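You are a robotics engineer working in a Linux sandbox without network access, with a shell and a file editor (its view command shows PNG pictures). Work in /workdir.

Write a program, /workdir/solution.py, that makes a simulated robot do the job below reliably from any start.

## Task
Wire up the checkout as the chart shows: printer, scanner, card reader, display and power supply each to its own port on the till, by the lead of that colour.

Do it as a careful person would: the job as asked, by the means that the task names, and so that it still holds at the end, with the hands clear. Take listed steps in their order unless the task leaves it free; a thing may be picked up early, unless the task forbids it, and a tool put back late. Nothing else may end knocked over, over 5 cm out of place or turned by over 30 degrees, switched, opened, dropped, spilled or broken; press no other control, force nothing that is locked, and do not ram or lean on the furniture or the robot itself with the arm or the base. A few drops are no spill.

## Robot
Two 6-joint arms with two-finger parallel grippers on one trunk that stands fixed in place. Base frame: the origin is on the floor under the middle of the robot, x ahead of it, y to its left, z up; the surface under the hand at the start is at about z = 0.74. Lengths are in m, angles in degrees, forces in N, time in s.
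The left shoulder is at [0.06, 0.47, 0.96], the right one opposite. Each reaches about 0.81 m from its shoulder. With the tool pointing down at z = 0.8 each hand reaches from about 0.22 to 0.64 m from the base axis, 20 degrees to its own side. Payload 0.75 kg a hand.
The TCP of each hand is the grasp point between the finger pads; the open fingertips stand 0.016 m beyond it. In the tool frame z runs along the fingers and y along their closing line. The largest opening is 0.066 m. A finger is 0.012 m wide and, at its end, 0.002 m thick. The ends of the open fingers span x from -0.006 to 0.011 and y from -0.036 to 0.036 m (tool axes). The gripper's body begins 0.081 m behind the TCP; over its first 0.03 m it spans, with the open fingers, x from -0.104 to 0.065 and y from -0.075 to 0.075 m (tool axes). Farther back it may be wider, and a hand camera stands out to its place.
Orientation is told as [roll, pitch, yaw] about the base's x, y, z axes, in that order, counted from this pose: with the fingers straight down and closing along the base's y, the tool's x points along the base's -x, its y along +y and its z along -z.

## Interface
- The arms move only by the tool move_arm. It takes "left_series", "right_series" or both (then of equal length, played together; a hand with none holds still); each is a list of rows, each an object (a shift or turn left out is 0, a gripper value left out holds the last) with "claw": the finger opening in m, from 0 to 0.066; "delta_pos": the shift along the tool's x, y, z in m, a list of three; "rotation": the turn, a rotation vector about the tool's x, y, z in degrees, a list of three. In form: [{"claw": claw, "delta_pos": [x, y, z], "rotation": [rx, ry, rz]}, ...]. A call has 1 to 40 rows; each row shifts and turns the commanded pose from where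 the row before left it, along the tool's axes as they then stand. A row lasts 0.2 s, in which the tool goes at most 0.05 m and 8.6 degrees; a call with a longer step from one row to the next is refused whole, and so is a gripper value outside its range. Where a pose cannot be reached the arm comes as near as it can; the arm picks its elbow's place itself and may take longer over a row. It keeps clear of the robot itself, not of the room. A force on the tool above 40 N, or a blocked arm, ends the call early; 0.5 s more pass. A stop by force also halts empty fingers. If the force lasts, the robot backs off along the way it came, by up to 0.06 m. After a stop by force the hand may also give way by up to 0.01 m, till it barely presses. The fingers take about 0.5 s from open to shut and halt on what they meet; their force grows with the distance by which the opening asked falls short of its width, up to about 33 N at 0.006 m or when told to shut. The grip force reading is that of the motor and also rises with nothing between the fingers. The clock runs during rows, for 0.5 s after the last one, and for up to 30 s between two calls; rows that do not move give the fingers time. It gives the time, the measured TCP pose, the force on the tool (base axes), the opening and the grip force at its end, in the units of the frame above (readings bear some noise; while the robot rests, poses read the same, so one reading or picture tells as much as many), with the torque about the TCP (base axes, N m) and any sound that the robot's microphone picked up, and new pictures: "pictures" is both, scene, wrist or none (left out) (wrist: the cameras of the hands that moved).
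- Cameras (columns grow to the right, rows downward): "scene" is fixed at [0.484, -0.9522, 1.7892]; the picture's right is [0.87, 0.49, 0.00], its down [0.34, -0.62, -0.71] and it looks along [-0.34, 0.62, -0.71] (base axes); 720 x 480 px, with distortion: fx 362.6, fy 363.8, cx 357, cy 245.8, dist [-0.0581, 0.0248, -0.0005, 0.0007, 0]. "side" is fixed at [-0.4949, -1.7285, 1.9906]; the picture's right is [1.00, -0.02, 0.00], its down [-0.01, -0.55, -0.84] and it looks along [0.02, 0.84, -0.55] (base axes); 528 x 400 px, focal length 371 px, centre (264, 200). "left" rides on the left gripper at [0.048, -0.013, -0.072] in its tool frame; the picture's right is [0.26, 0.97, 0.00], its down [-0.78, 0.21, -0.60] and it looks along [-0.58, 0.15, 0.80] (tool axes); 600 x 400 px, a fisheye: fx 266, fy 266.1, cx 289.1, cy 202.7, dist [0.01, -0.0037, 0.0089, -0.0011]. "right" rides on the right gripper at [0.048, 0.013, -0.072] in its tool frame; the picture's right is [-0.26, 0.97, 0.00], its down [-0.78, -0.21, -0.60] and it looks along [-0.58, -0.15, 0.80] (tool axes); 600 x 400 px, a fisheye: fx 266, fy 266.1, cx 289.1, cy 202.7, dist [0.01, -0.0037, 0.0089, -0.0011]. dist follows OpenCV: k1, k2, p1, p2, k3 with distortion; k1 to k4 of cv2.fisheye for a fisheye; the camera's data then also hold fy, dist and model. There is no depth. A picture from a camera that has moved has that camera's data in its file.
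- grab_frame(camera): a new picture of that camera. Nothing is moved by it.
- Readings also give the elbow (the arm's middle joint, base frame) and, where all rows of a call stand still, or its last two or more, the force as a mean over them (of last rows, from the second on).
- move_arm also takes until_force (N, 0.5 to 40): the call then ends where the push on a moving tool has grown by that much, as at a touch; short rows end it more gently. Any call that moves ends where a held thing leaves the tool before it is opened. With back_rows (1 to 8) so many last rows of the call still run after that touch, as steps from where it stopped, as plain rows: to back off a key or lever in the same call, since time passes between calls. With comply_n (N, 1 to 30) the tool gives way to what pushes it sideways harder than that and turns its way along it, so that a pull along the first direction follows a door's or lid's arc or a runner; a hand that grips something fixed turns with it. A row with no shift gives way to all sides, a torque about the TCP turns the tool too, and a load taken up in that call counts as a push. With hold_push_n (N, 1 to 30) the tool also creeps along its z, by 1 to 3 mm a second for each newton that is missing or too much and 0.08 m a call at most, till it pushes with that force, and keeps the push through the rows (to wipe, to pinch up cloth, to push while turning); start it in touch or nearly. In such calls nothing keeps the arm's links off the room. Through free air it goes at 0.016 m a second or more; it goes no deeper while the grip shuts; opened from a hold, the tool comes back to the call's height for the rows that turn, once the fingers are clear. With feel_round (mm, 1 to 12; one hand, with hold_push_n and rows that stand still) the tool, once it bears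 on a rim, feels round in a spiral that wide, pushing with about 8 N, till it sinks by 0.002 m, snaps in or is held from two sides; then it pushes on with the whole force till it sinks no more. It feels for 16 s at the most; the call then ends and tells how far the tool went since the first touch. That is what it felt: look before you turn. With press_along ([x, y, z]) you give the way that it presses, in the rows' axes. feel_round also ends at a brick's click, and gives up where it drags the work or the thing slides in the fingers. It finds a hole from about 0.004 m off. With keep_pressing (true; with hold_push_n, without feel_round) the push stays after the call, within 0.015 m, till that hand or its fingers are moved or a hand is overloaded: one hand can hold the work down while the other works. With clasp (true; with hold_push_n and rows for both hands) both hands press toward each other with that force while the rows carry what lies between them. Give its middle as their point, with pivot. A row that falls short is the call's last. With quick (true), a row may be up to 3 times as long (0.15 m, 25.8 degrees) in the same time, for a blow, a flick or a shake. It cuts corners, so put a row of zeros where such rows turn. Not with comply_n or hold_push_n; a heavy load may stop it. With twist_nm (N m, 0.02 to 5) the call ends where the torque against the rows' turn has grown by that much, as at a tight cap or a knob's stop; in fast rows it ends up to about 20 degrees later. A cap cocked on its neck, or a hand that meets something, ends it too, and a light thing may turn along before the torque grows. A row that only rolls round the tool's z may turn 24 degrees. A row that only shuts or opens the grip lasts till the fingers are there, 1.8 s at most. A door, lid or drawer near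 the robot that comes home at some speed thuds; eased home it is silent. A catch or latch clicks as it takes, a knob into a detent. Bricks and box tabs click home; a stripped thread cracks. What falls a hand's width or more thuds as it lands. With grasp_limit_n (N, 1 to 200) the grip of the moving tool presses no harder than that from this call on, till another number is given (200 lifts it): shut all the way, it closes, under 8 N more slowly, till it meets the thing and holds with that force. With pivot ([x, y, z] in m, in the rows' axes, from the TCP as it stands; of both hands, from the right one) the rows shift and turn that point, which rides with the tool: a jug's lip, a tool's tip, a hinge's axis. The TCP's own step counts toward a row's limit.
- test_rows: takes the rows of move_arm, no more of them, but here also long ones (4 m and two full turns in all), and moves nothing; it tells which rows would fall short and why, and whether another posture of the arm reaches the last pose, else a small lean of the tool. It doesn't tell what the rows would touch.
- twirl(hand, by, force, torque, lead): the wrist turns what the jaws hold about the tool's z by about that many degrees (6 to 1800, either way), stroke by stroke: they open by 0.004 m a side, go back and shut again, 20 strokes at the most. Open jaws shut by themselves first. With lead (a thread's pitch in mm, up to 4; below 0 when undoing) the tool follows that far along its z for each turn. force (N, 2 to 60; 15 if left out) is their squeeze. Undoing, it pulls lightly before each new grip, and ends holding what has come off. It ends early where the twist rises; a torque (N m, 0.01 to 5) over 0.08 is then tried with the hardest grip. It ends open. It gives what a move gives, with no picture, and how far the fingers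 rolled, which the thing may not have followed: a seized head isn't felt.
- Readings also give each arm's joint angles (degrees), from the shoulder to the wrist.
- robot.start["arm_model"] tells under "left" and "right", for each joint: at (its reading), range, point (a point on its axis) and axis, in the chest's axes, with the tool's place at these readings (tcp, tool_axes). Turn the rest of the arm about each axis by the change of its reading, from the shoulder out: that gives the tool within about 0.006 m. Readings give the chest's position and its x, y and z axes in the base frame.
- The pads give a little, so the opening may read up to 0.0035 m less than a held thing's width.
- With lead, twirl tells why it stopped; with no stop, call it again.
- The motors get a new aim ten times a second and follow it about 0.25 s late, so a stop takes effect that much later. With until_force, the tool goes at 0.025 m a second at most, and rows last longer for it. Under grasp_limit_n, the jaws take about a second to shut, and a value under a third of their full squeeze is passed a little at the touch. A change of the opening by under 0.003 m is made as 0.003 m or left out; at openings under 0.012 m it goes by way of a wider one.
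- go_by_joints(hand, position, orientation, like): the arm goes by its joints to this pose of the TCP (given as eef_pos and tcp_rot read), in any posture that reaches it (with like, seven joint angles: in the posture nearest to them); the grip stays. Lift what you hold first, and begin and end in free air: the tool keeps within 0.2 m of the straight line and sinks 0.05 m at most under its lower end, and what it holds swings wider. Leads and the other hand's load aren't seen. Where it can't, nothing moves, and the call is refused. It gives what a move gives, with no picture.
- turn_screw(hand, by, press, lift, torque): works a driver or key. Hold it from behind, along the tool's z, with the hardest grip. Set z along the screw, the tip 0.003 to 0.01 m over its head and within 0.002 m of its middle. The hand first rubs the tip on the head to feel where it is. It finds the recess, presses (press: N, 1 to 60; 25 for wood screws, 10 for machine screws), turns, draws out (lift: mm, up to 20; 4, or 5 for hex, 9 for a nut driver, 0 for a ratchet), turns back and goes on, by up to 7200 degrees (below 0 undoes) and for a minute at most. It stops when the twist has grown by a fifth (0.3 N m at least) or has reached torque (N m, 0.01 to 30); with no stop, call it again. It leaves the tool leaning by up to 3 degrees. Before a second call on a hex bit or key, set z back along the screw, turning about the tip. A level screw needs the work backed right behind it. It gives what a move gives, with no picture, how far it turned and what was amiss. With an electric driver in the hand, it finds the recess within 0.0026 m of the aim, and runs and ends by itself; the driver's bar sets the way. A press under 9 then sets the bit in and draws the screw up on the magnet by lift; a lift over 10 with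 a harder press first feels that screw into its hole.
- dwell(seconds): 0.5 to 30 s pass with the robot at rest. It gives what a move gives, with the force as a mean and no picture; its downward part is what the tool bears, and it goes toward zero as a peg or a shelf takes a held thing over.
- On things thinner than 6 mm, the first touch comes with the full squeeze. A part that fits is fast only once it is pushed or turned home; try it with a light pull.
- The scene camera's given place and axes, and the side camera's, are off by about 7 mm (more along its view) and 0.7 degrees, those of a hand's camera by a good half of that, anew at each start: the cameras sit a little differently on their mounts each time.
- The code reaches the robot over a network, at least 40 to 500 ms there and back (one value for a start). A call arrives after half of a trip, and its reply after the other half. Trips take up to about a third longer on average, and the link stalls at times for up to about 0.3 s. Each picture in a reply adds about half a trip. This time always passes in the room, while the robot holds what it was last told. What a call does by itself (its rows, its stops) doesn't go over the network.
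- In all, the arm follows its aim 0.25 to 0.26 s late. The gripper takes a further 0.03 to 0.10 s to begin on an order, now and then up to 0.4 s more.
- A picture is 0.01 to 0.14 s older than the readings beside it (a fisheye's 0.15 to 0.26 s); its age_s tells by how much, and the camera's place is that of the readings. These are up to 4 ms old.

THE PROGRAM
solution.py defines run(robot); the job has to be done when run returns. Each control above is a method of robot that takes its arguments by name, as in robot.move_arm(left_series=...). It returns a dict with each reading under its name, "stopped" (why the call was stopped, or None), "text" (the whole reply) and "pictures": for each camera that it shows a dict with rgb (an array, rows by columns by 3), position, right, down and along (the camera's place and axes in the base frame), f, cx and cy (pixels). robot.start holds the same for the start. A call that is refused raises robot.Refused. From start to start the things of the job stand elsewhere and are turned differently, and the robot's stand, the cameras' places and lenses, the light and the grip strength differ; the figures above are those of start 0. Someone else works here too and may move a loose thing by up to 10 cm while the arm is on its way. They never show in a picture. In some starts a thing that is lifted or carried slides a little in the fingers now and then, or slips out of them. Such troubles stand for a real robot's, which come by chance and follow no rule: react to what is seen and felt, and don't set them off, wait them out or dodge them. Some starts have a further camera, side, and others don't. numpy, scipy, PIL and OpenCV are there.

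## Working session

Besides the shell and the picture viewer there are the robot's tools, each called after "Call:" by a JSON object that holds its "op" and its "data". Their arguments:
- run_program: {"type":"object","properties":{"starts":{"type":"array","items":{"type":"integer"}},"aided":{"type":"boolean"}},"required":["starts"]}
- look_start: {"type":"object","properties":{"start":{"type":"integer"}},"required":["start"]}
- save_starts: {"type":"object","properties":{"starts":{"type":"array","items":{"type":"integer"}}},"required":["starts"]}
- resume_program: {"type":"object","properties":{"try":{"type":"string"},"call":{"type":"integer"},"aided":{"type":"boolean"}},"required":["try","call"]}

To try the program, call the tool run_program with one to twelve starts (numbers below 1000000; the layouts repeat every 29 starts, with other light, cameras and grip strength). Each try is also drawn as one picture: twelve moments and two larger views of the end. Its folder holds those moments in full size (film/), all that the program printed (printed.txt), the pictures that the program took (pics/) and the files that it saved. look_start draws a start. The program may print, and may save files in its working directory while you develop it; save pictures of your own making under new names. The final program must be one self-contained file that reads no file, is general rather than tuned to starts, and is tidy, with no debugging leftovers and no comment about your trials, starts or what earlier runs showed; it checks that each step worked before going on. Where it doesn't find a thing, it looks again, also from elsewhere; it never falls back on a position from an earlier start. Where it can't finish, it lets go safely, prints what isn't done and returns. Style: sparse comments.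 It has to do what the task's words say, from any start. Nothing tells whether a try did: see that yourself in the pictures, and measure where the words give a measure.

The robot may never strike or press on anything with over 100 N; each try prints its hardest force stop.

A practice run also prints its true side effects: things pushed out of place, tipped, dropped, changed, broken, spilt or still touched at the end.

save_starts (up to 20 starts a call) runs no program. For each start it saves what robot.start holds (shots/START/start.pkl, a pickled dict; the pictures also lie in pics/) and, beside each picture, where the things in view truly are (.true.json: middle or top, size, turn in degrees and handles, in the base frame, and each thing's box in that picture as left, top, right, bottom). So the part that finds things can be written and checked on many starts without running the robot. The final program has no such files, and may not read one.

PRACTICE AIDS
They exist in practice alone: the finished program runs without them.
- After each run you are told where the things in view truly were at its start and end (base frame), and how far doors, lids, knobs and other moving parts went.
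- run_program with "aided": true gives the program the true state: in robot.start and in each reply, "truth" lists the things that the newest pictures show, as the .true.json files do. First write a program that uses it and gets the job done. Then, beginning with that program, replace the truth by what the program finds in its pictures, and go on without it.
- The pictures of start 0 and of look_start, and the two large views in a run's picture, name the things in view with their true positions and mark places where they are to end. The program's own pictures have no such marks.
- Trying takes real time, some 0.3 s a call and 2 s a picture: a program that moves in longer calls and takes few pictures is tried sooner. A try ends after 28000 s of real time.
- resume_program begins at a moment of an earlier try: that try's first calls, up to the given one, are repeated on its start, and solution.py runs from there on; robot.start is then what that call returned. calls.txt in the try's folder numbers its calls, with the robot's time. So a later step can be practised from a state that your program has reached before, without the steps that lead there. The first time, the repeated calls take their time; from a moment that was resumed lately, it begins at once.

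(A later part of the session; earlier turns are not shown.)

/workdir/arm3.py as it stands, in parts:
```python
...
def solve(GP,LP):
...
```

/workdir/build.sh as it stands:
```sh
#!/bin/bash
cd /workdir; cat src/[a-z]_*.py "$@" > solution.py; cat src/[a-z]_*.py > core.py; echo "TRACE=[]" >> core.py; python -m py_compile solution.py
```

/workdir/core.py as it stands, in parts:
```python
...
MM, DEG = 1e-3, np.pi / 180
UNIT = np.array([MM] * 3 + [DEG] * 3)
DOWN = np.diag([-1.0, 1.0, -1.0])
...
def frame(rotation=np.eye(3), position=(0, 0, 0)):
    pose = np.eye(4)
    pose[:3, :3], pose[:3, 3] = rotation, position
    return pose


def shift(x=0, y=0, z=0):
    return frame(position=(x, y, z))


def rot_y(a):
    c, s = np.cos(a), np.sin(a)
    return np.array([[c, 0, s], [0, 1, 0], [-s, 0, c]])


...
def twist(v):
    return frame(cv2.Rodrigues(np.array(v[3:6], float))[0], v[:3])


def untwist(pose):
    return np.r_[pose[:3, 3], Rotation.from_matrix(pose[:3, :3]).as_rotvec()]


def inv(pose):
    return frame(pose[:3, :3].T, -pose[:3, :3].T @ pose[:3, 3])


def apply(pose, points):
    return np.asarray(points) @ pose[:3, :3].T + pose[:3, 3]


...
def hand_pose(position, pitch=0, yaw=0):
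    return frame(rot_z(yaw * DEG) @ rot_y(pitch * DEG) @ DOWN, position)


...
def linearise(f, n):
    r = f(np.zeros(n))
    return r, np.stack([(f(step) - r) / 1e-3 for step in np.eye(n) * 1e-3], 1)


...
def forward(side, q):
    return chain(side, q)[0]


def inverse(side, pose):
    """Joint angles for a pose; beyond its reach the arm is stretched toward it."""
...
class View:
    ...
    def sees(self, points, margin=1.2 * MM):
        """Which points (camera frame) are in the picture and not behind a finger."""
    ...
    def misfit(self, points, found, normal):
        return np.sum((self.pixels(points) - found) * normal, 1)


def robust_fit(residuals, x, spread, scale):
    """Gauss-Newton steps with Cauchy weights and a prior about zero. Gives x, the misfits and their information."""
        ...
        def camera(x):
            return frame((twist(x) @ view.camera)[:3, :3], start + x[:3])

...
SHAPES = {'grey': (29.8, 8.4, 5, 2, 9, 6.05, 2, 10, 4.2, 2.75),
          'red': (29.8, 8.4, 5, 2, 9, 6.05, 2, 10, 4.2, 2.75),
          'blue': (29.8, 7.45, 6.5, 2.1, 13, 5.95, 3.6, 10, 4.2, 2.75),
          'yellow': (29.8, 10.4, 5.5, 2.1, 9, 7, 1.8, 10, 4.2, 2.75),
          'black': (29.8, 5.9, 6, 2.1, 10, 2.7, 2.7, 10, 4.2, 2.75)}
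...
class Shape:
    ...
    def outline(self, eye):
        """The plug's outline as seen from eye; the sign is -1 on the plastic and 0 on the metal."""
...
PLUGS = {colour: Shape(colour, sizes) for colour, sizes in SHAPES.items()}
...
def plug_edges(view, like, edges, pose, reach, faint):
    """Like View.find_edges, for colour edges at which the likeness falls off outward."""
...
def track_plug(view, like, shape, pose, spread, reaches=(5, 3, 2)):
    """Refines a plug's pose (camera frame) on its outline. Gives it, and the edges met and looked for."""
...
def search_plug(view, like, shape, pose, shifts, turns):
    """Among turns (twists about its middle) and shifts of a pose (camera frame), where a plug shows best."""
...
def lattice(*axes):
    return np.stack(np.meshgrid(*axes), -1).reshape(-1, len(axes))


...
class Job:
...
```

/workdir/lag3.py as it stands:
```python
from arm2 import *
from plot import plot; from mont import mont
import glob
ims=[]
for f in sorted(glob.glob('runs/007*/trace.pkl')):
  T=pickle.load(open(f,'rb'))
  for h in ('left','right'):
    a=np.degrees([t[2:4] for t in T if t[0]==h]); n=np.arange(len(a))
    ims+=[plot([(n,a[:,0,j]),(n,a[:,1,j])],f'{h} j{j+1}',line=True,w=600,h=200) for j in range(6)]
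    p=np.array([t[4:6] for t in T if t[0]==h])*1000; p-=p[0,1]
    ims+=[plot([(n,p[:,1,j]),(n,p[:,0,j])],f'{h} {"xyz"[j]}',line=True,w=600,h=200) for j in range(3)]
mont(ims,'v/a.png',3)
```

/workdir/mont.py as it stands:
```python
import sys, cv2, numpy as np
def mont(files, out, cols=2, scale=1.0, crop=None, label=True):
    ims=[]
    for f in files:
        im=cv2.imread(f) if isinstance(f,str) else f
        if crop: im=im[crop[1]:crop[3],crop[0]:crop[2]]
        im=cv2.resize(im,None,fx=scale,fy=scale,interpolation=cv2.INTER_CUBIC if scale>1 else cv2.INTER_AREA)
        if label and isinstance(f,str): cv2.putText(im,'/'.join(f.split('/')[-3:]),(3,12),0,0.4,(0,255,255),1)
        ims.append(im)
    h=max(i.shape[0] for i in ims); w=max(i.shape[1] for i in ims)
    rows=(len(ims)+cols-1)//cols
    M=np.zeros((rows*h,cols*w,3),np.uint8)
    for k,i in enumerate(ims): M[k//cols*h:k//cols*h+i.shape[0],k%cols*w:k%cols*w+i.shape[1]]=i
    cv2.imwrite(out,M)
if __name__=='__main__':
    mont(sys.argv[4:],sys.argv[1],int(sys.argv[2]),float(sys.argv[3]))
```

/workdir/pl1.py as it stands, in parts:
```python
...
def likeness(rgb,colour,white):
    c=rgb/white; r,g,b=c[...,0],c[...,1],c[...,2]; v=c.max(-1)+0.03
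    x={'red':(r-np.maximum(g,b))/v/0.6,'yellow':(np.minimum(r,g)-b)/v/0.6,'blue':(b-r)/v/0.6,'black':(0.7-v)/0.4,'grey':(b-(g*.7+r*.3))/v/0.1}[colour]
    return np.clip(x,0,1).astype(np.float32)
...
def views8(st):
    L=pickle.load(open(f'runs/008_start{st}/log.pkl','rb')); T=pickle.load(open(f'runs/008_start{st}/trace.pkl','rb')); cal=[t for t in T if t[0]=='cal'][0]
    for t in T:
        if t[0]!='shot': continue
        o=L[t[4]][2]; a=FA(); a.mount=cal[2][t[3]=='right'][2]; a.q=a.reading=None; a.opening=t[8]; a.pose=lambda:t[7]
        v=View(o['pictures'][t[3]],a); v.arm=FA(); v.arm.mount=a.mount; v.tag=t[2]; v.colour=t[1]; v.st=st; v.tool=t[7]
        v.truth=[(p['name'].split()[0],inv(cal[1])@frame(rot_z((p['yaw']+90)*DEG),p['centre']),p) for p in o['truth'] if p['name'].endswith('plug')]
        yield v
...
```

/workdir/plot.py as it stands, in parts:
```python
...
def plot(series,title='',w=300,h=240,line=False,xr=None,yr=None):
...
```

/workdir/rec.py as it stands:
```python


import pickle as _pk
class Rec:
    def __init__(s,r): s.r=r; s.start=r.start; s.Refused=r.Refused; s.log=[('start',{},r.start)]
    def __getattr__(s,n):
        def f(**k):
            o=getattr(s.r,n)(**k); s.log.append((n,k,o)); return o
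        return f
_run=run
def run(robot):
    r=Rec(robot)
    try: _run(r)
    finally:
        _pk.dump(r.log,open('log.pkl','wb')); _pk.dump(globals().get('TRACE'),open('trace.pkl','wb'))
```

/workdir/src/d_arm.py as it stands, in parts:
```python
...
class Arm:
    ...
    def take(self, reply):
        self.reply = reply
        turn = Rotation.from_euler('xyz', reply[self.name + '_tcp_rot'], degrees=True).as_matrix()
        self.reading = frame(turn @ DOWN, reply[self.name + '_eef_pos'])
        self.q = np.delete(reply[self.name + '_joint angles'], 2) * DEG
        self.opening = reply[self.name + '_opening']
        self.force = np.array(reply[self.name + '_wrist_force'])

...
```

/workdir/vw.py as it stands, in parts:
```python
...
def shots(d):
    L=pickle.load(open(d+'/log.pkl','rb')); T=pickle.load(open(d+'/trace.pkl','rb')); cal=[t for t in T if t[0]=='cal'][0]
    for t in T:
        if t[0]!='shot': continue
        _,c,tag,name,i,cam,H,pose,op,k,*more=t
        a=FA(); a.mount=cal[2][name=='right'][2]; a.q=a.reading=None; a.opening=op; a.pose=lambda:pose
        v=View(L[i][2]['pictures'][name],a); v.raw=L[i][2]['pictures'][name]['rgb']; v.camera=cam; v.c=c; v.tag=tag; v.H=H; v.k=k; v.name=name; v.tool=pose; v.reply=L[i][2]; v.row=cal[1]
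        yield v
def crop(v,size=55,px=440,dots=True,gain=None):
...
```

View /workdir/v/a.png

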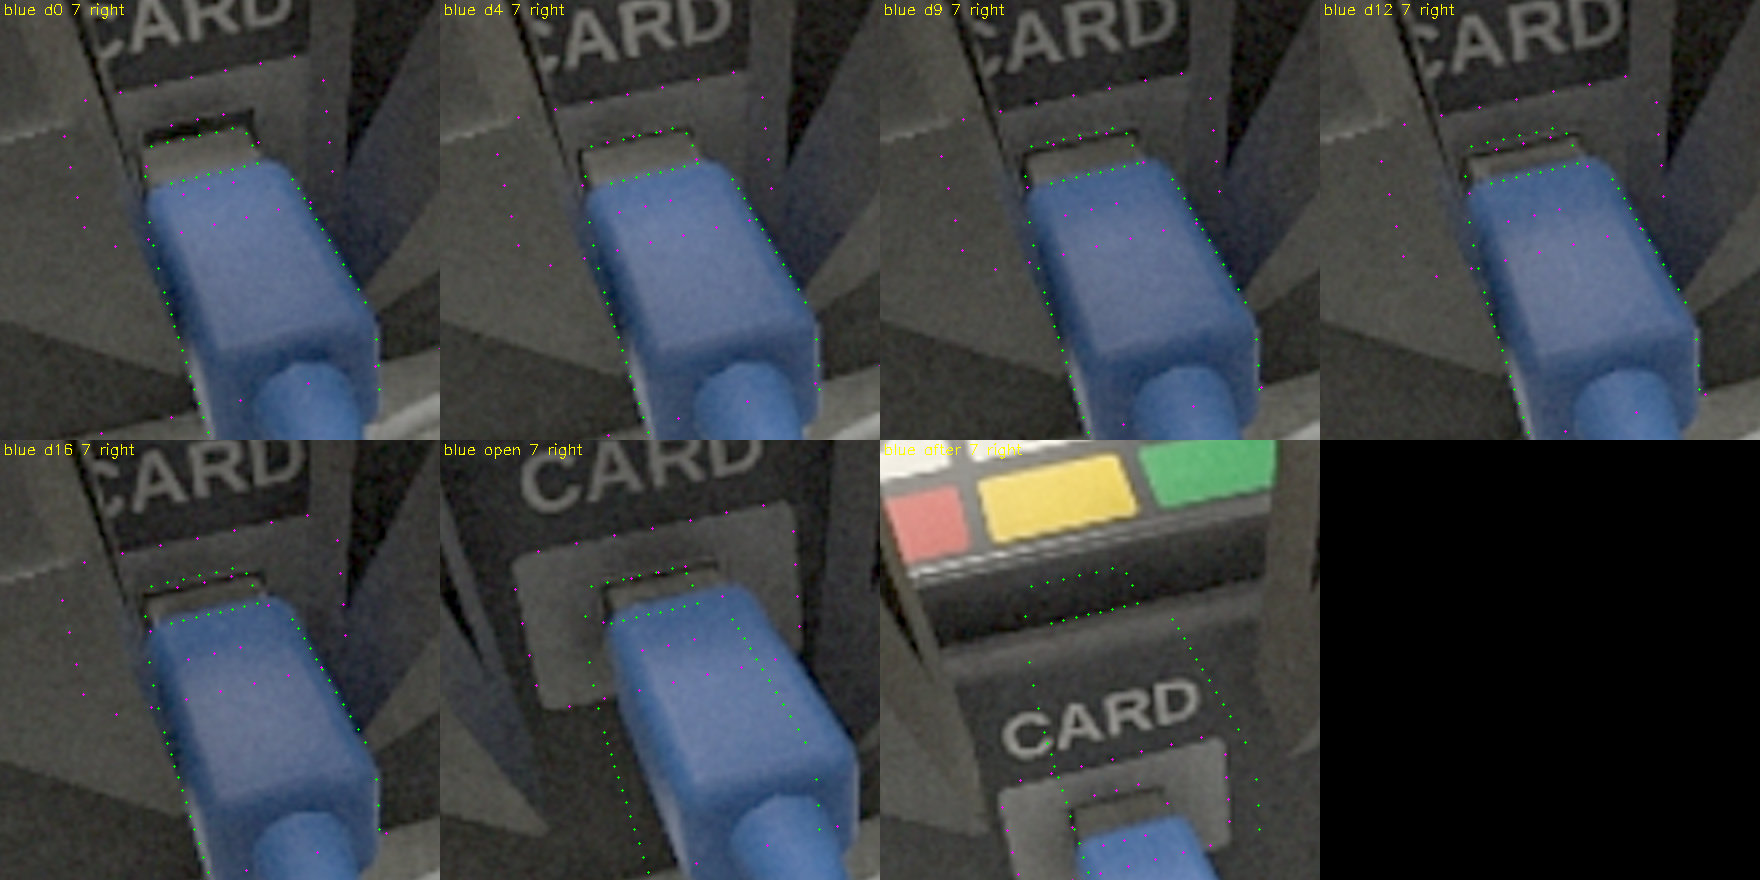

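```bash
cd /workdir && cat > e2.py <<'E'


TRACE=[]
def run(robot):
    job=Job(robot)
    for arm,pos in zip(job.arms,([0.44,0.02,0.85],[0.44,-0.33,0.85])):
        h=arm.name
        q0=inverse(arm.side,hand_pose(pos,-25)); 
        def go(q,tag):
            T=forward(arm.side,q); ang=Rotation.from_matrix(T[:3,:3]@DOWN).as_euler('xyz',degrees=True)
            o=robot.go_by_joints(hand=h,position=T[:3,3].tolist(),orientation=ang.tolist(),like=np.insert(q/DEG,2,0).tolist()); arm.take(o)
            TRACE.append((h,tag,q-q0,inverse(arm.side,arm.reading)-q0,o[h+'_eef_pos'],T[:3,3],o['time_s']))
        q0=q0+np.radians([0,-.8,-.3,0,0,0])
        for k in range(6): go(q0,'zero')
        tri=np.r_[np.arange(0,1,.125),np.arange(1,-1,-.125),np.arange(-1,0.01,.125)]
        for j,s in ((4,1),(0,.5),(3,1),(1,1.5),(2,1)):
            for a in tri: go(q0+np.eye(6)[j]*a*s*DEG,f'j{j+1}')
        print(arm.reply['text'][:200])
        robot.go_by_joints(hand=h,position=[0.3,0.35*arm.side,0.98],orientation=[0,0,0])
E
./build.sh e2.py rec.py
```

```text
(no output)
```

Call:
{"op": "run_program", "data": {"starts": [29], "aided": true}}

```text
start 29: the program ran to its end; ended at 318 s after 344 calls; force stops 0; side effects: none; picture: runs/010_start29/film.png
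truly, at the start (base frame, m): grey lead middle [0.409, -0.145, 0.742]; grey plug middle [0.411, -0.242, 0.745], turned -151.0 degrees; grey plug middle [0.447, -0.222, 0.745], turned -151.0 degrees; red lead middle [0.45, 0.267, 0.742]; red plug middle [0.388, 0.386, 0.745], turned 25.0 degrees; red plug middle [0.424, 0.402, 0.745], turned 25.0 degrees; blue lead middle [0.303, -0.246, 0.743]; blue plug middle [0.3, -0.107, 0.746], turned -7.0 degrees; blue plug middle [0.34, -0.112, 0.746], turned -7.0 degrees; yellow lead middle [0.331, 0.292, 0.742]; yellow plug middle [0.304, 0.159, 0.745], turned 177.0 degrees; yellow plug middle [0.344, 0.156, 0.745], turned 177.0 degrees; black lead middle [0.407, -0.036, 0.743]; black plug middle [0.384, 0.045, 0.746], turned 28.0 degrees; black plug middle [0.419, 0.063, 0.746], turned 28.0 degrees
truly, at the end (base frame, m): grey lead middle [0.409, -0.145, 0.742]; grey plug middle [0.411, -0.242, 0.745], turned -151.0 degrees; grey plug middle [0.447, -0.222, 0.745], turned -151.0 degrees; red lead middle [0.45, 0.267, 0.742]; red plug middle [0.388, 0.386, 0.745], turned 25.0 degrees; red plug middle [0.424, 0.402, 0.745], turned 25.0 degrees; blue lead middle [0.303, -0.246, 0.743]; blue plug middle [0.3, -0.107, 0.746], turned -7.0 degrees; blue plug middle [0.34, -0.112, 0.746], turned -7.0 degrees; yellow lead middle [0.331, 0.292, 0.742]; yellow plug middle [0.304, 0.159, 0.745], turned 177.0 degrees; yellow plug middle [0.344, 0.156, 0.745], turned 177.0 degrees; black lead middle [0.407, -0.036, 0.743]; black plug middle [0.384, 0.045, 0.746], turned 28.0 degrees; black plug middle [0.419, 0.063, 0.746], turned 28.0 degrees
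time_s: 156.7
left_eef_pos: [0.4394, 0.0199, 0.8486]
left_tcp_rot: [-0.1, -24.8, 0.2]
left_wrist_force: [1.2, -3.1, 0.7]
left_moment: [0.04, 0.06, 0.01]
left_opening: 0.066
left_finger_force: 0.0
left
time_s: 316.3
left_eef_pos: [0.2984, 0.351, 0.976]
left_tcp_rot: [0.3, 0.7, 0.1]
left_wrist_force: [0.4, 0.5, 0.0]
left_moment: [0.01, -0.01, 0.03]
left_opening: 0.066
left_finger_force: 0.1
left_join
```

```bash
cd /workdir && sed -i "s/from arm2 import \*/from core import *\nimport pickle,sys/; s/runs\/007\*/runs\/'+sys.argv[1]+'*/" lag3.py && python lag3.py 010
```

```text
(no output)
```

View /workdir/v/a.png

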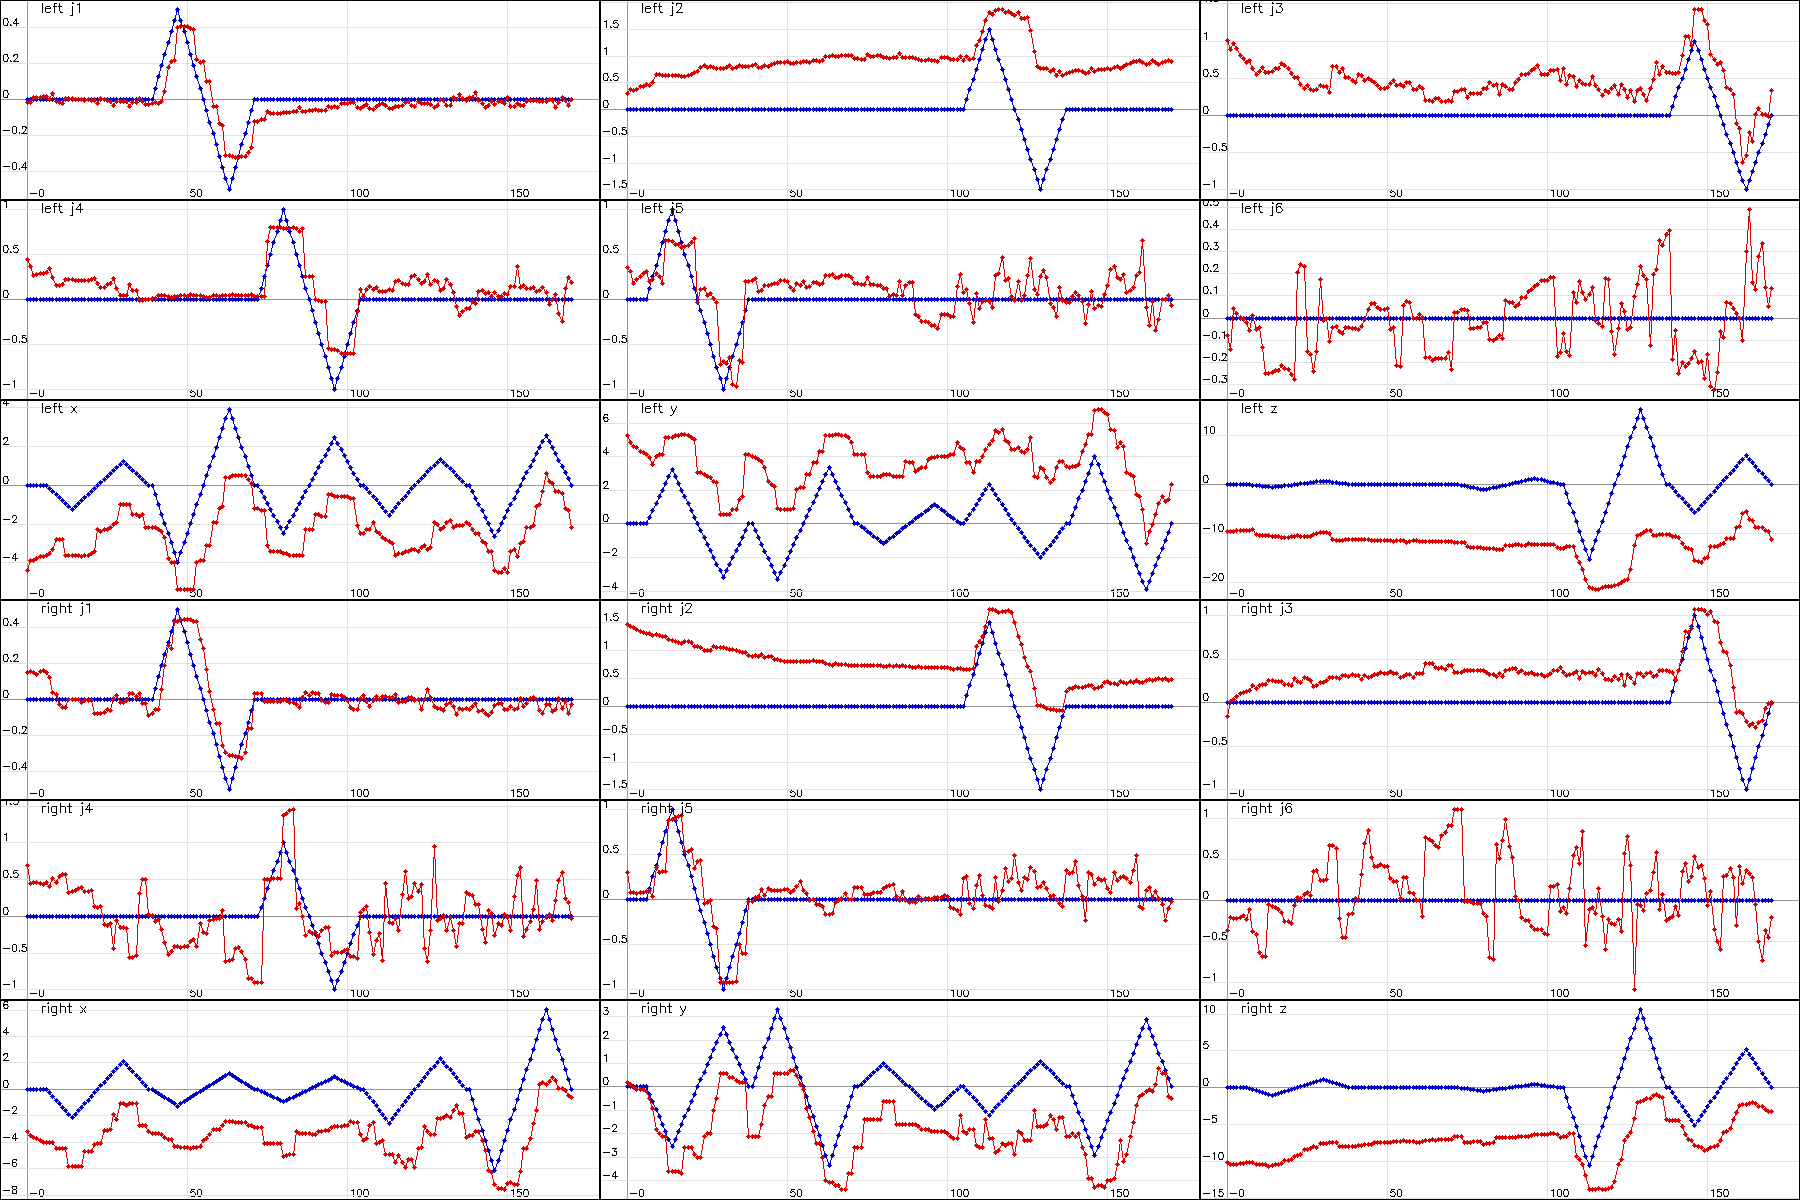

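```bash
cd /workdir && cat > bias.py <<'E'
from vw import *
import glob
np.set_printoptions(precision=1,suppress=True,linewidth=200)
for d in sorted(glob.glob('runs/'+sys.argv[1]+'*')):
  for v in shots(d):
    if v.tag not in('lift','gap'): continue
    sh=PLUGS[v.c]; P=v.camera@inv(v.arm.mount)@v.H
    for t in v.reply['truth']:
        if t['name']==v.c+' plug' and t['centre'][2]>0.765:
            mid=apply(v.row@P,[sh.nose-t['size'][2]/2,0,0]); e=Rotation.from_matrix((v.row@P)[:3,:3]).as_euler('xyz',degrees=True)
            print(d[-2:],v.c,v.tag,v.name,'mid err',(mid-t['centre'])*1000,'pitch est/true',round(e[1],1),90-t['tilt'],'yaw',round(e[2],1),t['yaw']+90,'roll',round(e[0],1),'inhand',untwist(frame(rot_y(-25*DEG)@DOWN)@v.H)/UNIT,t['size'])
E
python bias.py 009
```

```text
29 red lift left mid err [ 6.3 -4.5  0.4] pitch est/true 2.0 0 yaw 114.3 115.0 roll 0.6 inhand [ 16.6   0.  -13.5   0.6   2.    0.1] [0.017, 0.01, 0.049]
29 red gap left mid err [ 4.5 -4.7 -1.7] pitch est/true -4.3 -7 yaw -0.3 0.0 roll -0.3 inhand [ 16.4   0.  -13.9   0.4  -2.3   0.4] [0.017, 0.01, 0.049]
29 red gap left mid err [ 3.9 -4.1 -1.1] pitch est/true 0.5 -3 yaw -0.8 0.0 roll -0.1 inhand [ 15.9  -0.  -13.7   0.3  -1.6   0.3] [0.017, 0.01, 0.049]
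29 blue lift right mid err [ 1.9 -2.8 -1.3] pitch est/true 1.9 1 yaw 81.2 83.0 roll -0.7 inhand [ 14.2  -0.3 -12.6  -0.7   1.5  -0.7] [0.015, 0.013, 0.053]
29 blue gap right mid err [-0.  -3.8 -1.7] pitch est/true 0.6 -1 yaw -0.7 1.0 roll -0.0 inhand [ 13.5  -0.1 -12.1  -0.6   1.9  -0.8] [0.015, 0.013, 0.053]
29 blue gap right mid err [ 0.1 -4.3 -1.1] pitch est/true -0.3 -2 yaw -0.5 1.0 roll 0.3 inhand [ 13.4  -0.1 -12.   -0.2   1.8  -0.7] [0.015, 0.013, 0.053]
29 yellow lift left mid err [ 4.8 -2.9 -0.5] pitch est/true 2.2 0 yaw -93.4 267.0 roll 0.1 inhand [ 17.    0.1 -13.2   0.3   1.7   0.3] [0.021, 0.011, 0.049]
29 yellow gap left mid err [ 1.1 -4.8 -0.6] pitch est/true 0.8 -2 yaw -1.3 -1.0 roll -0.8 inhand [ 16.1  -0.2 -12.7  -0.1   2.3  -0.2] [0.021, 0.011, 0.049]
29 yellow gap left mid err [ 0.7 -4.5 -0.5] pitch est/true 0.2 -2 yaw -1.1 0.0 roll 0.0 inhand [ 16.1  -0.3 -12.6  -0.1   2.5  -0.4] [0.021, 0.011, 0.049]
30 red lift left mid err [-2.6 -2.9 -1.8] pitch est/true 2.0 0 yaw 64.2 64.0 roll 1.1 inhand [ 15.8   0.2 -14.    0.9   2.2   0.5] [0.017, 0.01, 0.049]
30 red gap left mid err [-2.5 -3.3 -1.8] pitch est/true 1.1 -2 yaw -0.2 0.0 roll 0.3 inhand [ 14.9   0.  -13.2   1.2   3.    0.8] [0.017, 0.01, 0.049]
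30 red gap left mid err [-3.9 -3.5 -0.9] pitch est/true 0.5 -3 yaw -0.7 -1.0 roll -0.3 inhand [ 14.   -0.2 -12.6   0.9   3.3   0.6] [0.017, 0.01, 0.049]
30 blue lift right mid err [-2.6 -0.8 -0.6] pitch est/true 1.8 0 yaw 122.1 123.0 roll -0.7 inhand [ 15.8  -0.  -13.2  -0.7   1.7   1. ] [0.015, 0.013, 0.053]
30 blue gap right mid err [-0.1 -2.2 -0.5] pitch est/true -0.1 -1 yaw -0.3 1.0 roll -0.3 inhand [ 16.6  -0.3 -13.6  -1.    1.7   0.8] [0.015, 0.013, 0.053]
30 blue gap right mid err [-1.9 -1.1 -0.1] pitch est/true 0.3 -1 yaw -0.8 0.0 roll 0.8 inhand [ 14.9  -0.  -12.6  -0.4   2.    0.3] [0.015, 0.013, 0.053]
30 yellow lift left mid err [-1.6 -3.3 -1.8] pitch est/true 2.2 0 yaw -106.4 254.0 roll 0.3 inhand [ 15.7   0.1 -13.3   0.2   2.    0.3] [0.021, 0.011, 0.049]
30 yellow gap left mid err [-3.3 -4.1 -2.3] pitch est/true 1.0 -2 yaw -0.3 -1.0 roll -0.0 inhand [ 15.1   0.  -12.8   0.1   2.6   0.2] [0.021, 0.011, 0.049]
30 yellow gap left mid err [-3.6 -3.8 -1.9] pitch est/true -0.1 -3 yaw 0.1 0.0 roll 0.3 inhand [ 14.9   0.  -12.6   0.2   2.1   0.5] [0.021, 0.011, 0.049]
30 red lift left mid err [-2.5 -2.9 -2.2] pitch est/true 2.0 0 yaw 33.2 33.0 roll 1.0 inhand [ 16.4   0.1 -13.8   0.7   1.8   0.1] [0.017, 0.01, 0.049]
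30 red gap left mid err [-3.2 -3.1 -1.8] pitch est/true 1.1 -2 yaw 0.4 0.0 roll 0.7 inhand [ 15.7   0.1 -13.3   1.5   2.7   0.7] [0.017, 0.01, 0.049]
30 red gap left mid err [-3.9 -4.2 -1.9] pitch est/true 0.5 -3 yaw -0.5 -1.0 roll -0.5 inhand [ 14.8  -0.1 -12.6   1.    3.    0.6] [0.017, 0.01, 0.049]
41 red lift left mid err [-2.4  1.2 -1.2] pitch est/true 2.0 0 yaw 109.8 109.0 roll 1.3 inhand [ 16.6   0.2 -14.1   1.1   2.1   0.4] [0.017, 0.01, 0.049]
41 red gap left mid err [-1.   2.1 -0.2] pitch est/true -1.0 -5 yaw 1.2 0.0 roll 0.2 inhand [ 16.2   0.1 -13.1   1.3   1.    1.1] [0.017, 0.01, 0.049]
41 red gap left mid err [-1.8  1.5 -0.2] pitch est/true -0.3 -4 yaw -0.3 -1.0 roll -0.2 inhand [ 15.4  -0.1 -12.6   0.9   0.5   0.7] [0.017, 0.01, 0.049]
41 blue lift right mid err [ 0.6  1.9 -0.1] pitch est/true 1.9 0 yaw 117.2 118.0 roll -0.3 inhand [ 14.1  -0.3 -12.3  -0.5   1.7  -0.4] [0.015, 0.013, 0.053]
41 blue gap right mid err [ 1.9  1.5 -1.5] pitch est/true 0.6 -1 yaw 0.6 1.0 roll -1.2 inhand [ 14.9  -0.5 -12.7  -1.6   2.   -0.5] [0.015, 0.013, 0.053]
41 blue gap right mid err [ 0.5  1.8 -1.3] pitch est/true -0.2 -2 yaw 0.1 1.0 roll 1.1 inhand [ 13.8  -0.2 -12.2  -0.4   1.7  -0.4] [0.015, 0.013, 0.053]
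41 grey lift right mid err [2.9 2.1 0.9] pitch est/true 2.9 0 yaw -93.5 266.0 roll 0.4 inhand [ 13.5  -0.2 -14.4   0.5   2.8  -0.1] [0.017, 0.01, 0.049]
41 grey gap right mid err [ 0.8  1.9 -1.4] pitch est/true 0.7 -2 yaw -0.9 -1.0 roll -0.5 inhand [ 14.   -0.7 -14.5  -0.2   3.3  -1.1] [0.017, 0.01, 0.049]
41 grey gap right mid err [-0.9  2.4 -0.6] pitch est/true -0.2 -3 yaw 0.4 1.0 roll -0.1 inhand [ 12.8  -0.2 -13.8  -0.4   3.1  -0.7] [0.017, 0.01, 0.049]
41 red lift left mid err [-56.1 126.1  15.6] pitch est/true 1.5 -17 yaw 93.9 -11.0 roll 2.0 inhand [ 19.3   0.1 -17.6   1.7   1.9   0.4] [0.017, 0.01, 0.049]
41 red lift left mid err [-2.1  1.1 -0.4] pitch est/true 1.5 -1 yaw 93.9 93.0 roll 2.0 inhand [ 19.3   0.1 -17.6   1.7   1.9   0.4] [0.017, 0.01, 0.049]
41 red gap left mid err [-2.3  2.1  0.1] pitch est/true 1.0 -2 yaw 1.0 0.0 roll -0.4 inhand [ 18.3   0.1 -16.7   1.4   2.6   1. ] [0.017, 0.01, 0.049]
41 red gap left mid err [-2.3  1.9  0.3] pitch est/true 0.2 -3 yaw 0.0 -1.0 roll -0.2 inhand [ 17.9  -0.  -16.5   1.5   3.1   0.8] [0.017, 0.01, 0.049]
```

```bash
cd /workdir && python - <<'E'
from vw import *
import glob
ims=[]
for d in ('runs/009_start30','runs/009_start41'):
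  for v in shots(d):
    if v.tag=='lift' and len(ims)<6: ims.append(crop(v,70,640))
mont(ims,'v/a.png',3)
E
```

```text
(no output)
```

View /workdir/v/a.png

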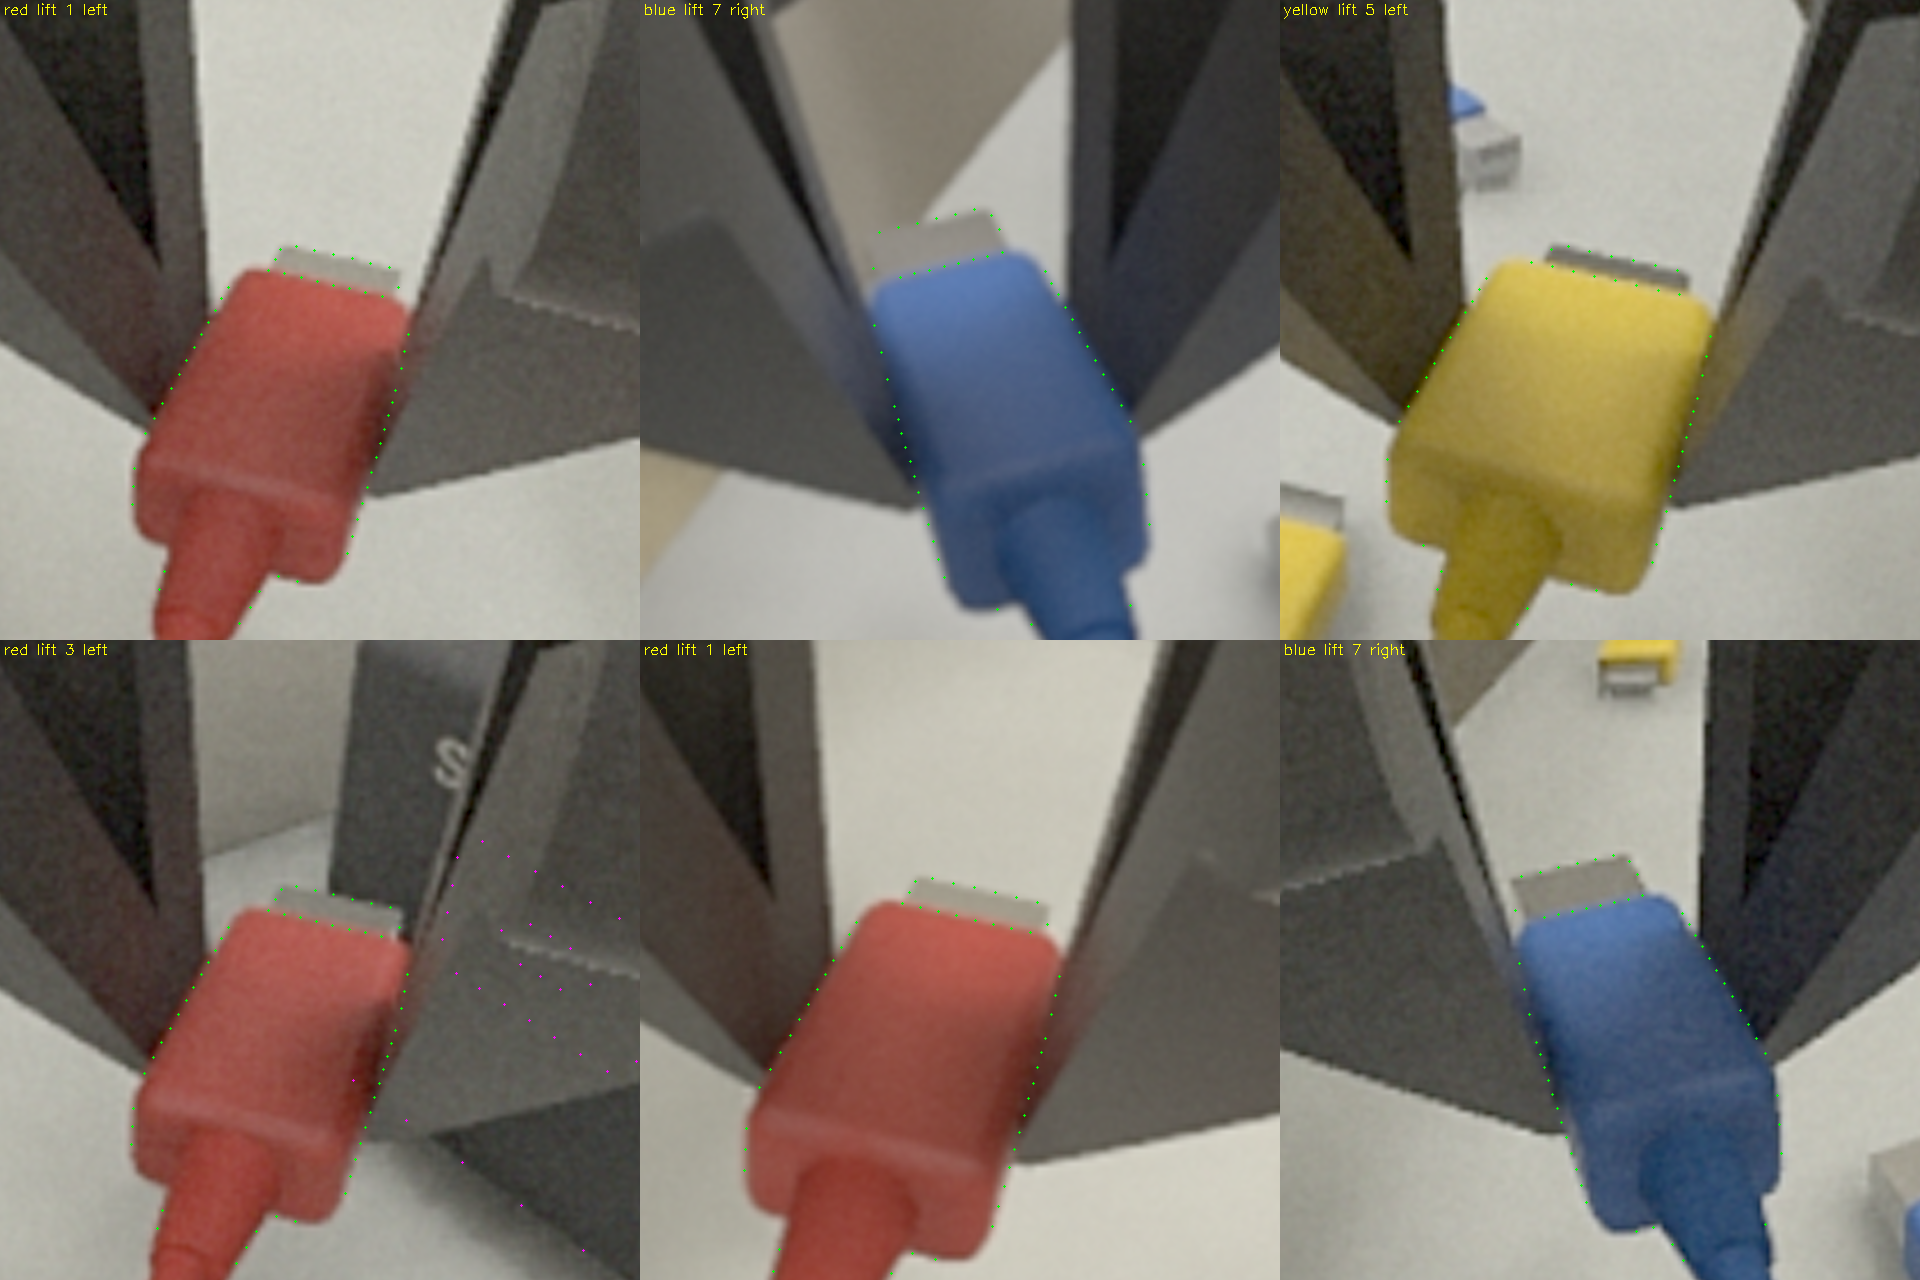

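```bash
cd /workdir && cat > sba.py <<'E'
from vw import *
from pl1 import views8
import glob
from plot import plot
np.set_printoptions(precision=2,suppress=True,linewidth=200)
TILT=frame(rot_y(-25*DEG)@DOWN)
obs=[]
def add(v,c,T,pitch,tag):
    sh=PLUGS[c]; like=likeness(v,c)
    T,m,n=track_plug(v,like,sh,T,np.array([3,.5,2.,1.5,4,1.5]))
    if m<0.65*n: return
    E=sh.outline(inv(T)[:3,3]); uv,nr,g=plug_edges(v,like,E,T,2,c=='grey'); use=E.clear&v.sees(apply(T,E.at),.2*MM)&(g>4)
    obs.append((v,c,T,pitch,tag,E,uv,nr,use))
for d in sorted(glob.glob('runs/009*')):
  for v in shots(d):
    if v.tag not in('lift','gap'): continue
    P=v.row@v.tool@v.H
    t=min([t for t in v.reply['truth'] if t['name']==v.c+' plug'],key=lambda t:np.linalg.norm(P[:3,3]-t['centre']))
    add(v,v.c,inv(v.arm.mount)@v.H,90-t['tilt'],v.tag)
for st in (29,30,41,42):
  for v in views8(st):
    if v.tag not in('lift','near','stand'): continue
    c=v.colour; t=min([t for t in v.truth if t[0]==c],key=lambda t:np.linalg.norm(t[1][:3,3]-v.tool[:3,3]))
    if t[1][2,3]<0.02 or (c=='black' and v.tag!='lift'): continue
    H=inv(TILT)@shift(.0165,0,-.014); sh=PLUGS[c]
    sc,T=search_plug(v,likeness(v,c),sh,inv(v.arm.mount)@H,lattice(np.arange(-6,6.1),[0],np.arange(-4,4.1))*MM,[[0,0,0,0,a*DEG,0] for a in range(-3,4,3)])
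    add(v,c,T,90-t[2]['tilt'],v.tag)
pickle.dump([(o[1],o[3]) for o in obs],open('/tmp/x.pkl','wb'))
ims=[]
for c in ('red','grey','yellow','blue','black'):
    pts=[];pe=[]
    for v,cc,T,pitch,tag,E,uv,nr,use in obs:
        if cc!=c: continue
        P=v.camera@T; e=Rotation.from_matrix(P[:3,:3]).as_euler('xyz',degrees=True)[1]; pe.append(e-pitch)
        T0=T@shift(-.015)@frame(rot_y((pitch-e)*DEG))@shift(.015)
        x,r,_=robust_fit(lambda x:v.misfit(apply(T0@twist(x*UNIT),E.at[use]),uv[use],nr[use]),np.zeros(6),np.array([5,2,5,2,.01,2]),.5)
        pts.append(np.c_[E.at[use]/MM,E.out[use],-r,np.full(len(r),tag=='lift')])
    print(c,np.array(pe)); p=np.vstack(pts); side=np.abs(p[:,4])>.5
    ims.append(plot([(p[m,0]+np.random.rand(m.sum())*.8,p[m,6]) for m in (side&(p[:,7]==1),side&(p[:,7]==0),~side&(p[:,7]==1),~side&(p[:,7]==0))],c,w=600,h=360,yr=(-2,2)))
mont(ims,'v/a.png',3)
E
python sba.py
```

```text
red [2.   2.54 3.62 2.02 3.25 3.54 1.88 3.34 3.57 1.98 4.12 3.66 2.55 2.99 3.26 2.22 3.44 1.91 2.21 2.06 2.21 2.05 2.21 0.23 2.17 2.22 1.76]
grey [ 3.29  2.7   1.7   2.69  3.29  3.51  2.75  1.91  4.    2.88 -3.6 ]
yellow [2.24 2.91 2.2  2.14 2.99 2.96 1.61 1.31 2.27 1.66 3.01 2.04 1.96 1.19 1.86 2.04 2.41]
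blue [1.02 1.69 1.71 1.91 0.97 1.41 1.97 1.39 1.89 1.73 1.37 2.46 2.04 0.7  1.23 1.98 2.13 2.14 1.79 1.29 2.29]
black [0.38 0.45]
```

View /workdir/v/a.png

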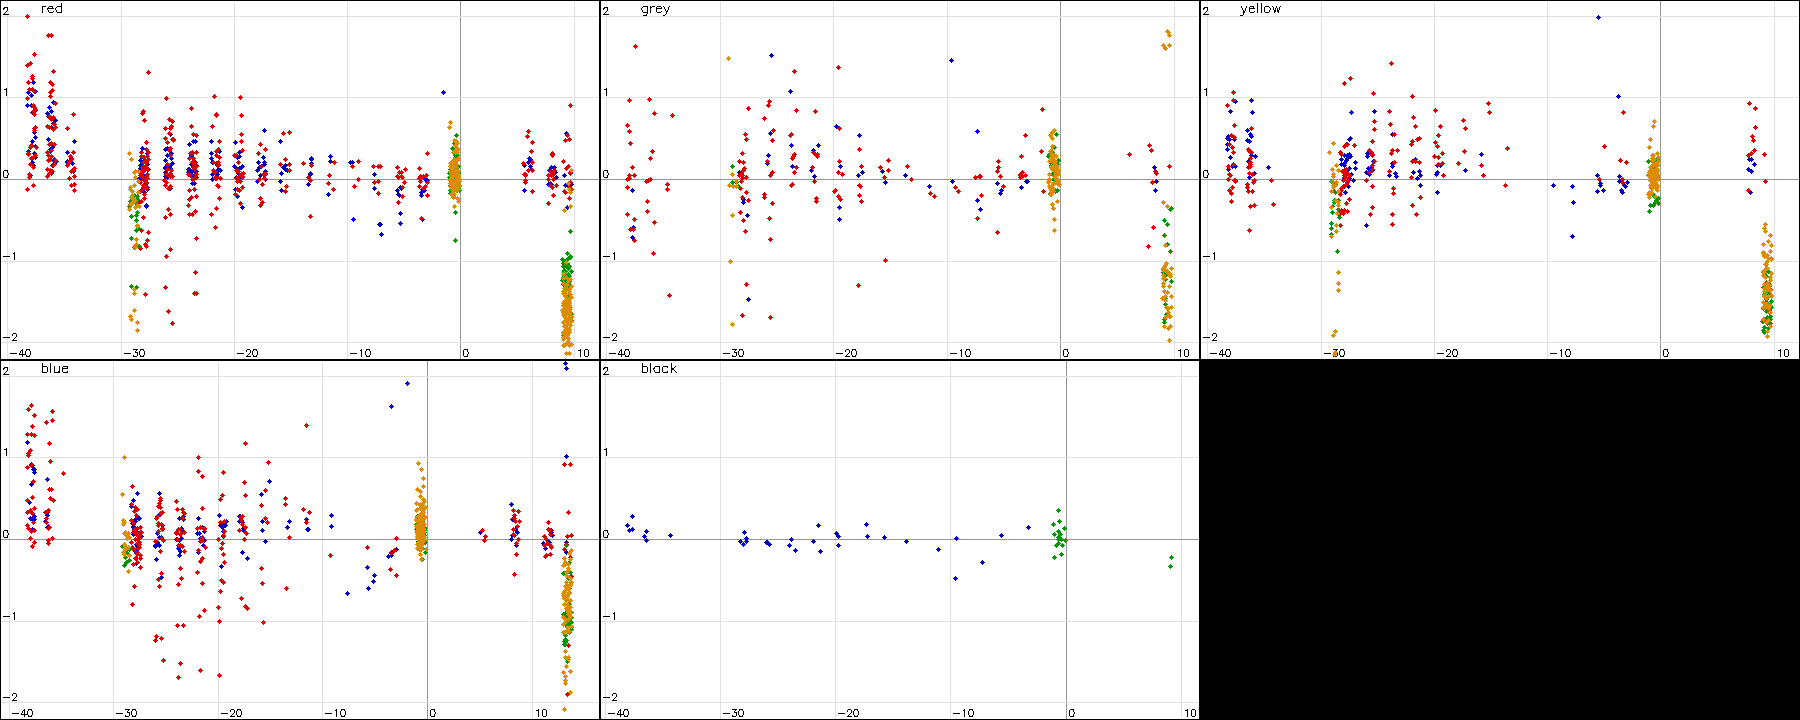

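```bash
cd /workdir && cat > sba2.py <<'E'
exec(open('sba.py').read().split("pickle.dump")[0])
for st in (29,30,41,42):
  for v in views8(st):
    if v.tag not in('high','hover','low','down','after'): continue
    for c,P,t in v.truth:
        sh=PLUGS[c]; P=P@shift(t['size'][2]/2-sh.nose)
        if abs(P[2,3]-sh.half_height)>0.003 or t['tilt']!=90: continue
        P[2,3]=sh.half_height; T=inv(v.camera)@P
        if np.linalg.norm(T[:3,3])>0.22 or not v.sees(apply(T,[[0.01,0,0],[-.04,0,0]])).all(): continue
        like=likeness(v,c); sc,T=search_plug(v,like,sh,T,lattice(np.arange(-8,8.1),np.arange(-8,8.1),[0])*MM,[[0,0,0,0,0,a*DEG] for a in range(-3,4,3)])
        T,m,n=track_plug(v,like,sh,T,np.array([3,3,1.,.3,.3,4]))
        if m<.7*n: continue
        E=sh.outline(inv(T)[:3,3]); uv,nr,g=plug_edges(v,like,E,T,2,c=='grey'); use=E.clear&v.sees(apply(T,E.at),.2*MM)&(g>4)
        obs.append((v,c,T,0,'table',E,uv,nr,use))
names='len hw hh rad nose nw nh rel r0 r1'.split()
for cs in (('red','grey'),('yellow',),('blue',),('black',)):
    O=[o for o in obs if o[1] in cs]; s0=np.array(SHAPES[cs[0]],float); ns=len(s0)+1
    def pts(s,eye):
        return Shape(cs[0],s).outline(eye).at
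    Hs=np.diag(np.array([.5,.05,.05,.5,1,.5,1,.05,.5,.5,.5])**-2.); 
    S=np.zeros(ns); X=[np.zeros(6) for o in O]
    for it in range(6):
        Hm=Hs.copy(); b=Hs@(S-np.r_[30-s0[0],np.ceil(s0[1]*2)/2-s0[1],np.zeros(ns-2)]); keep=[]; R=[]
        for o,x in zip(O,X):
            v,c,T,pitch,tag,E,uv,nr,use=o; eye=inv(T)[:3,3]; P=v.camera@T; e=Rotation.from_matrix(P[:3,:3]).as_euler('xyz',degrees=True)
            def f(z):
                s=s0+S[:-1]+z[:ns-1]
                if cs[0]=='black': s[6]=s[5]
                p=pts(s,eye); Q=T@shift(-.015)@twist((x+z[ns:])*UNIT)@shift(.015)
                if len(p)!=len(use): p=E.at
                return v.misfit(apply(Q,p[use]),uv[use],nr[use])+(S[-1]+z[ns-1])*(E.sign[use]<0)
            r,J=linearise(f,ns+6); w=1/(.3**2+r**2); A=J.T*w@J; g=J.T*w@r; R.append(r)
            sd=np.array([9,9,1. if tag=='table' else 9,.4 if tag=='table' else 2,.45,5]); mean=np.array([0,0,(PLUGS[c].half_height-P[2,3])/MM*(tag=='table'),-e[0]*(tag=='table'),pitch-e[1],0])
            A[ns:,ns:]+=np.diag(sd**-2.); g[ns:]+=(x-mean)/sd**2; Ai=np.linalg.inv(A[ns:,ns:])
            Hm+=A[:ns,:ns]-A[:ns,ns:]@Ai@A[ns:,:ns]; b+=g[:ns]-A[:ns,ns:]@Ai@g[ns:]; keep.append((Ai,A[ns:,:ns],g[ns:]))
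        d=-np.linalg.solve(Hm,b); S+=d
        for x,(Ai,B,g) in zip(X,keep): x-=Ai@(g+B@d)
    print(cs,len(O),sum(o[4]=='table' for o in O),dict(zip(names,np.round(s0+S[:-1],2).tolist())),'px',S[-1].round(2),'sd',np.sqrt(np.diag(np.linalg.inv(Hm))),np.median(np.abs(np.concatenate(R))))
E
time python sba2.py
```

```text
('red', 'grey') 59 21 {'len': 30.4, 'hw': 8.56, 'hh': 5.09, 'rad': 2.78, 'nose': 8.66, 'nw': 6.16, 'nh': 1.16, 'rel': 10.0, 'r0': 4.29, 'r1': 2.99} px -0.28 sd [0.09 0.03 0.03 0.09 0.09 0.02 0.06 0.05 0.04 0.03 0.07] 0.13226639508474586
('yellow',) 47 30 {'len': 30.2, 'hw': 10.57, 'hh': 5.62, 'rad': 2.26, 'nose': 8.11, 'nw': 7.13, 'nh': 1.62, 'rel': 10.0, 'r0': 4.32, 'r1': 2.96} px -0.48 sd [0.08 0.03 0.03 0.09 0.08 0.03 0.05 0.05 0.05 0.03 0.07] 0.12220078526089845
('blue',) 44 23 {'len': 29.93, 'hw': 7.5, 'hh': 6.56, 'rad': 2.32, 'nose': 11.38, 'nw': 5.94, 'nh': 3.96, 'rel': 10.0, 'r0': 4.14, 'r1': 2.93} px -0.03 sd [0.09 0.03 0.04 0.08 0.09 0.02 0.06 0.05 0.06 0.03 0.07] 0.09399489826487745
('black',) 11 9 {'len': 29.87, 'hw': 5.95, 'hh': 6.02, 'rad': 2.11, 'nose': 9.82, 'nw': 2.57, 'nh': 2.7, 'rel': 10.0, 'r0': 4.35, 'r1': 2.86} px -0.23 sd [0.13 0.04 0.04 0.17 0.11 0.05 1.   0.05 0.1  0.06 0.11] 0.08813558632379692
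real	0m34.428s
user	0m33.953s
sys	0m0.628s
```

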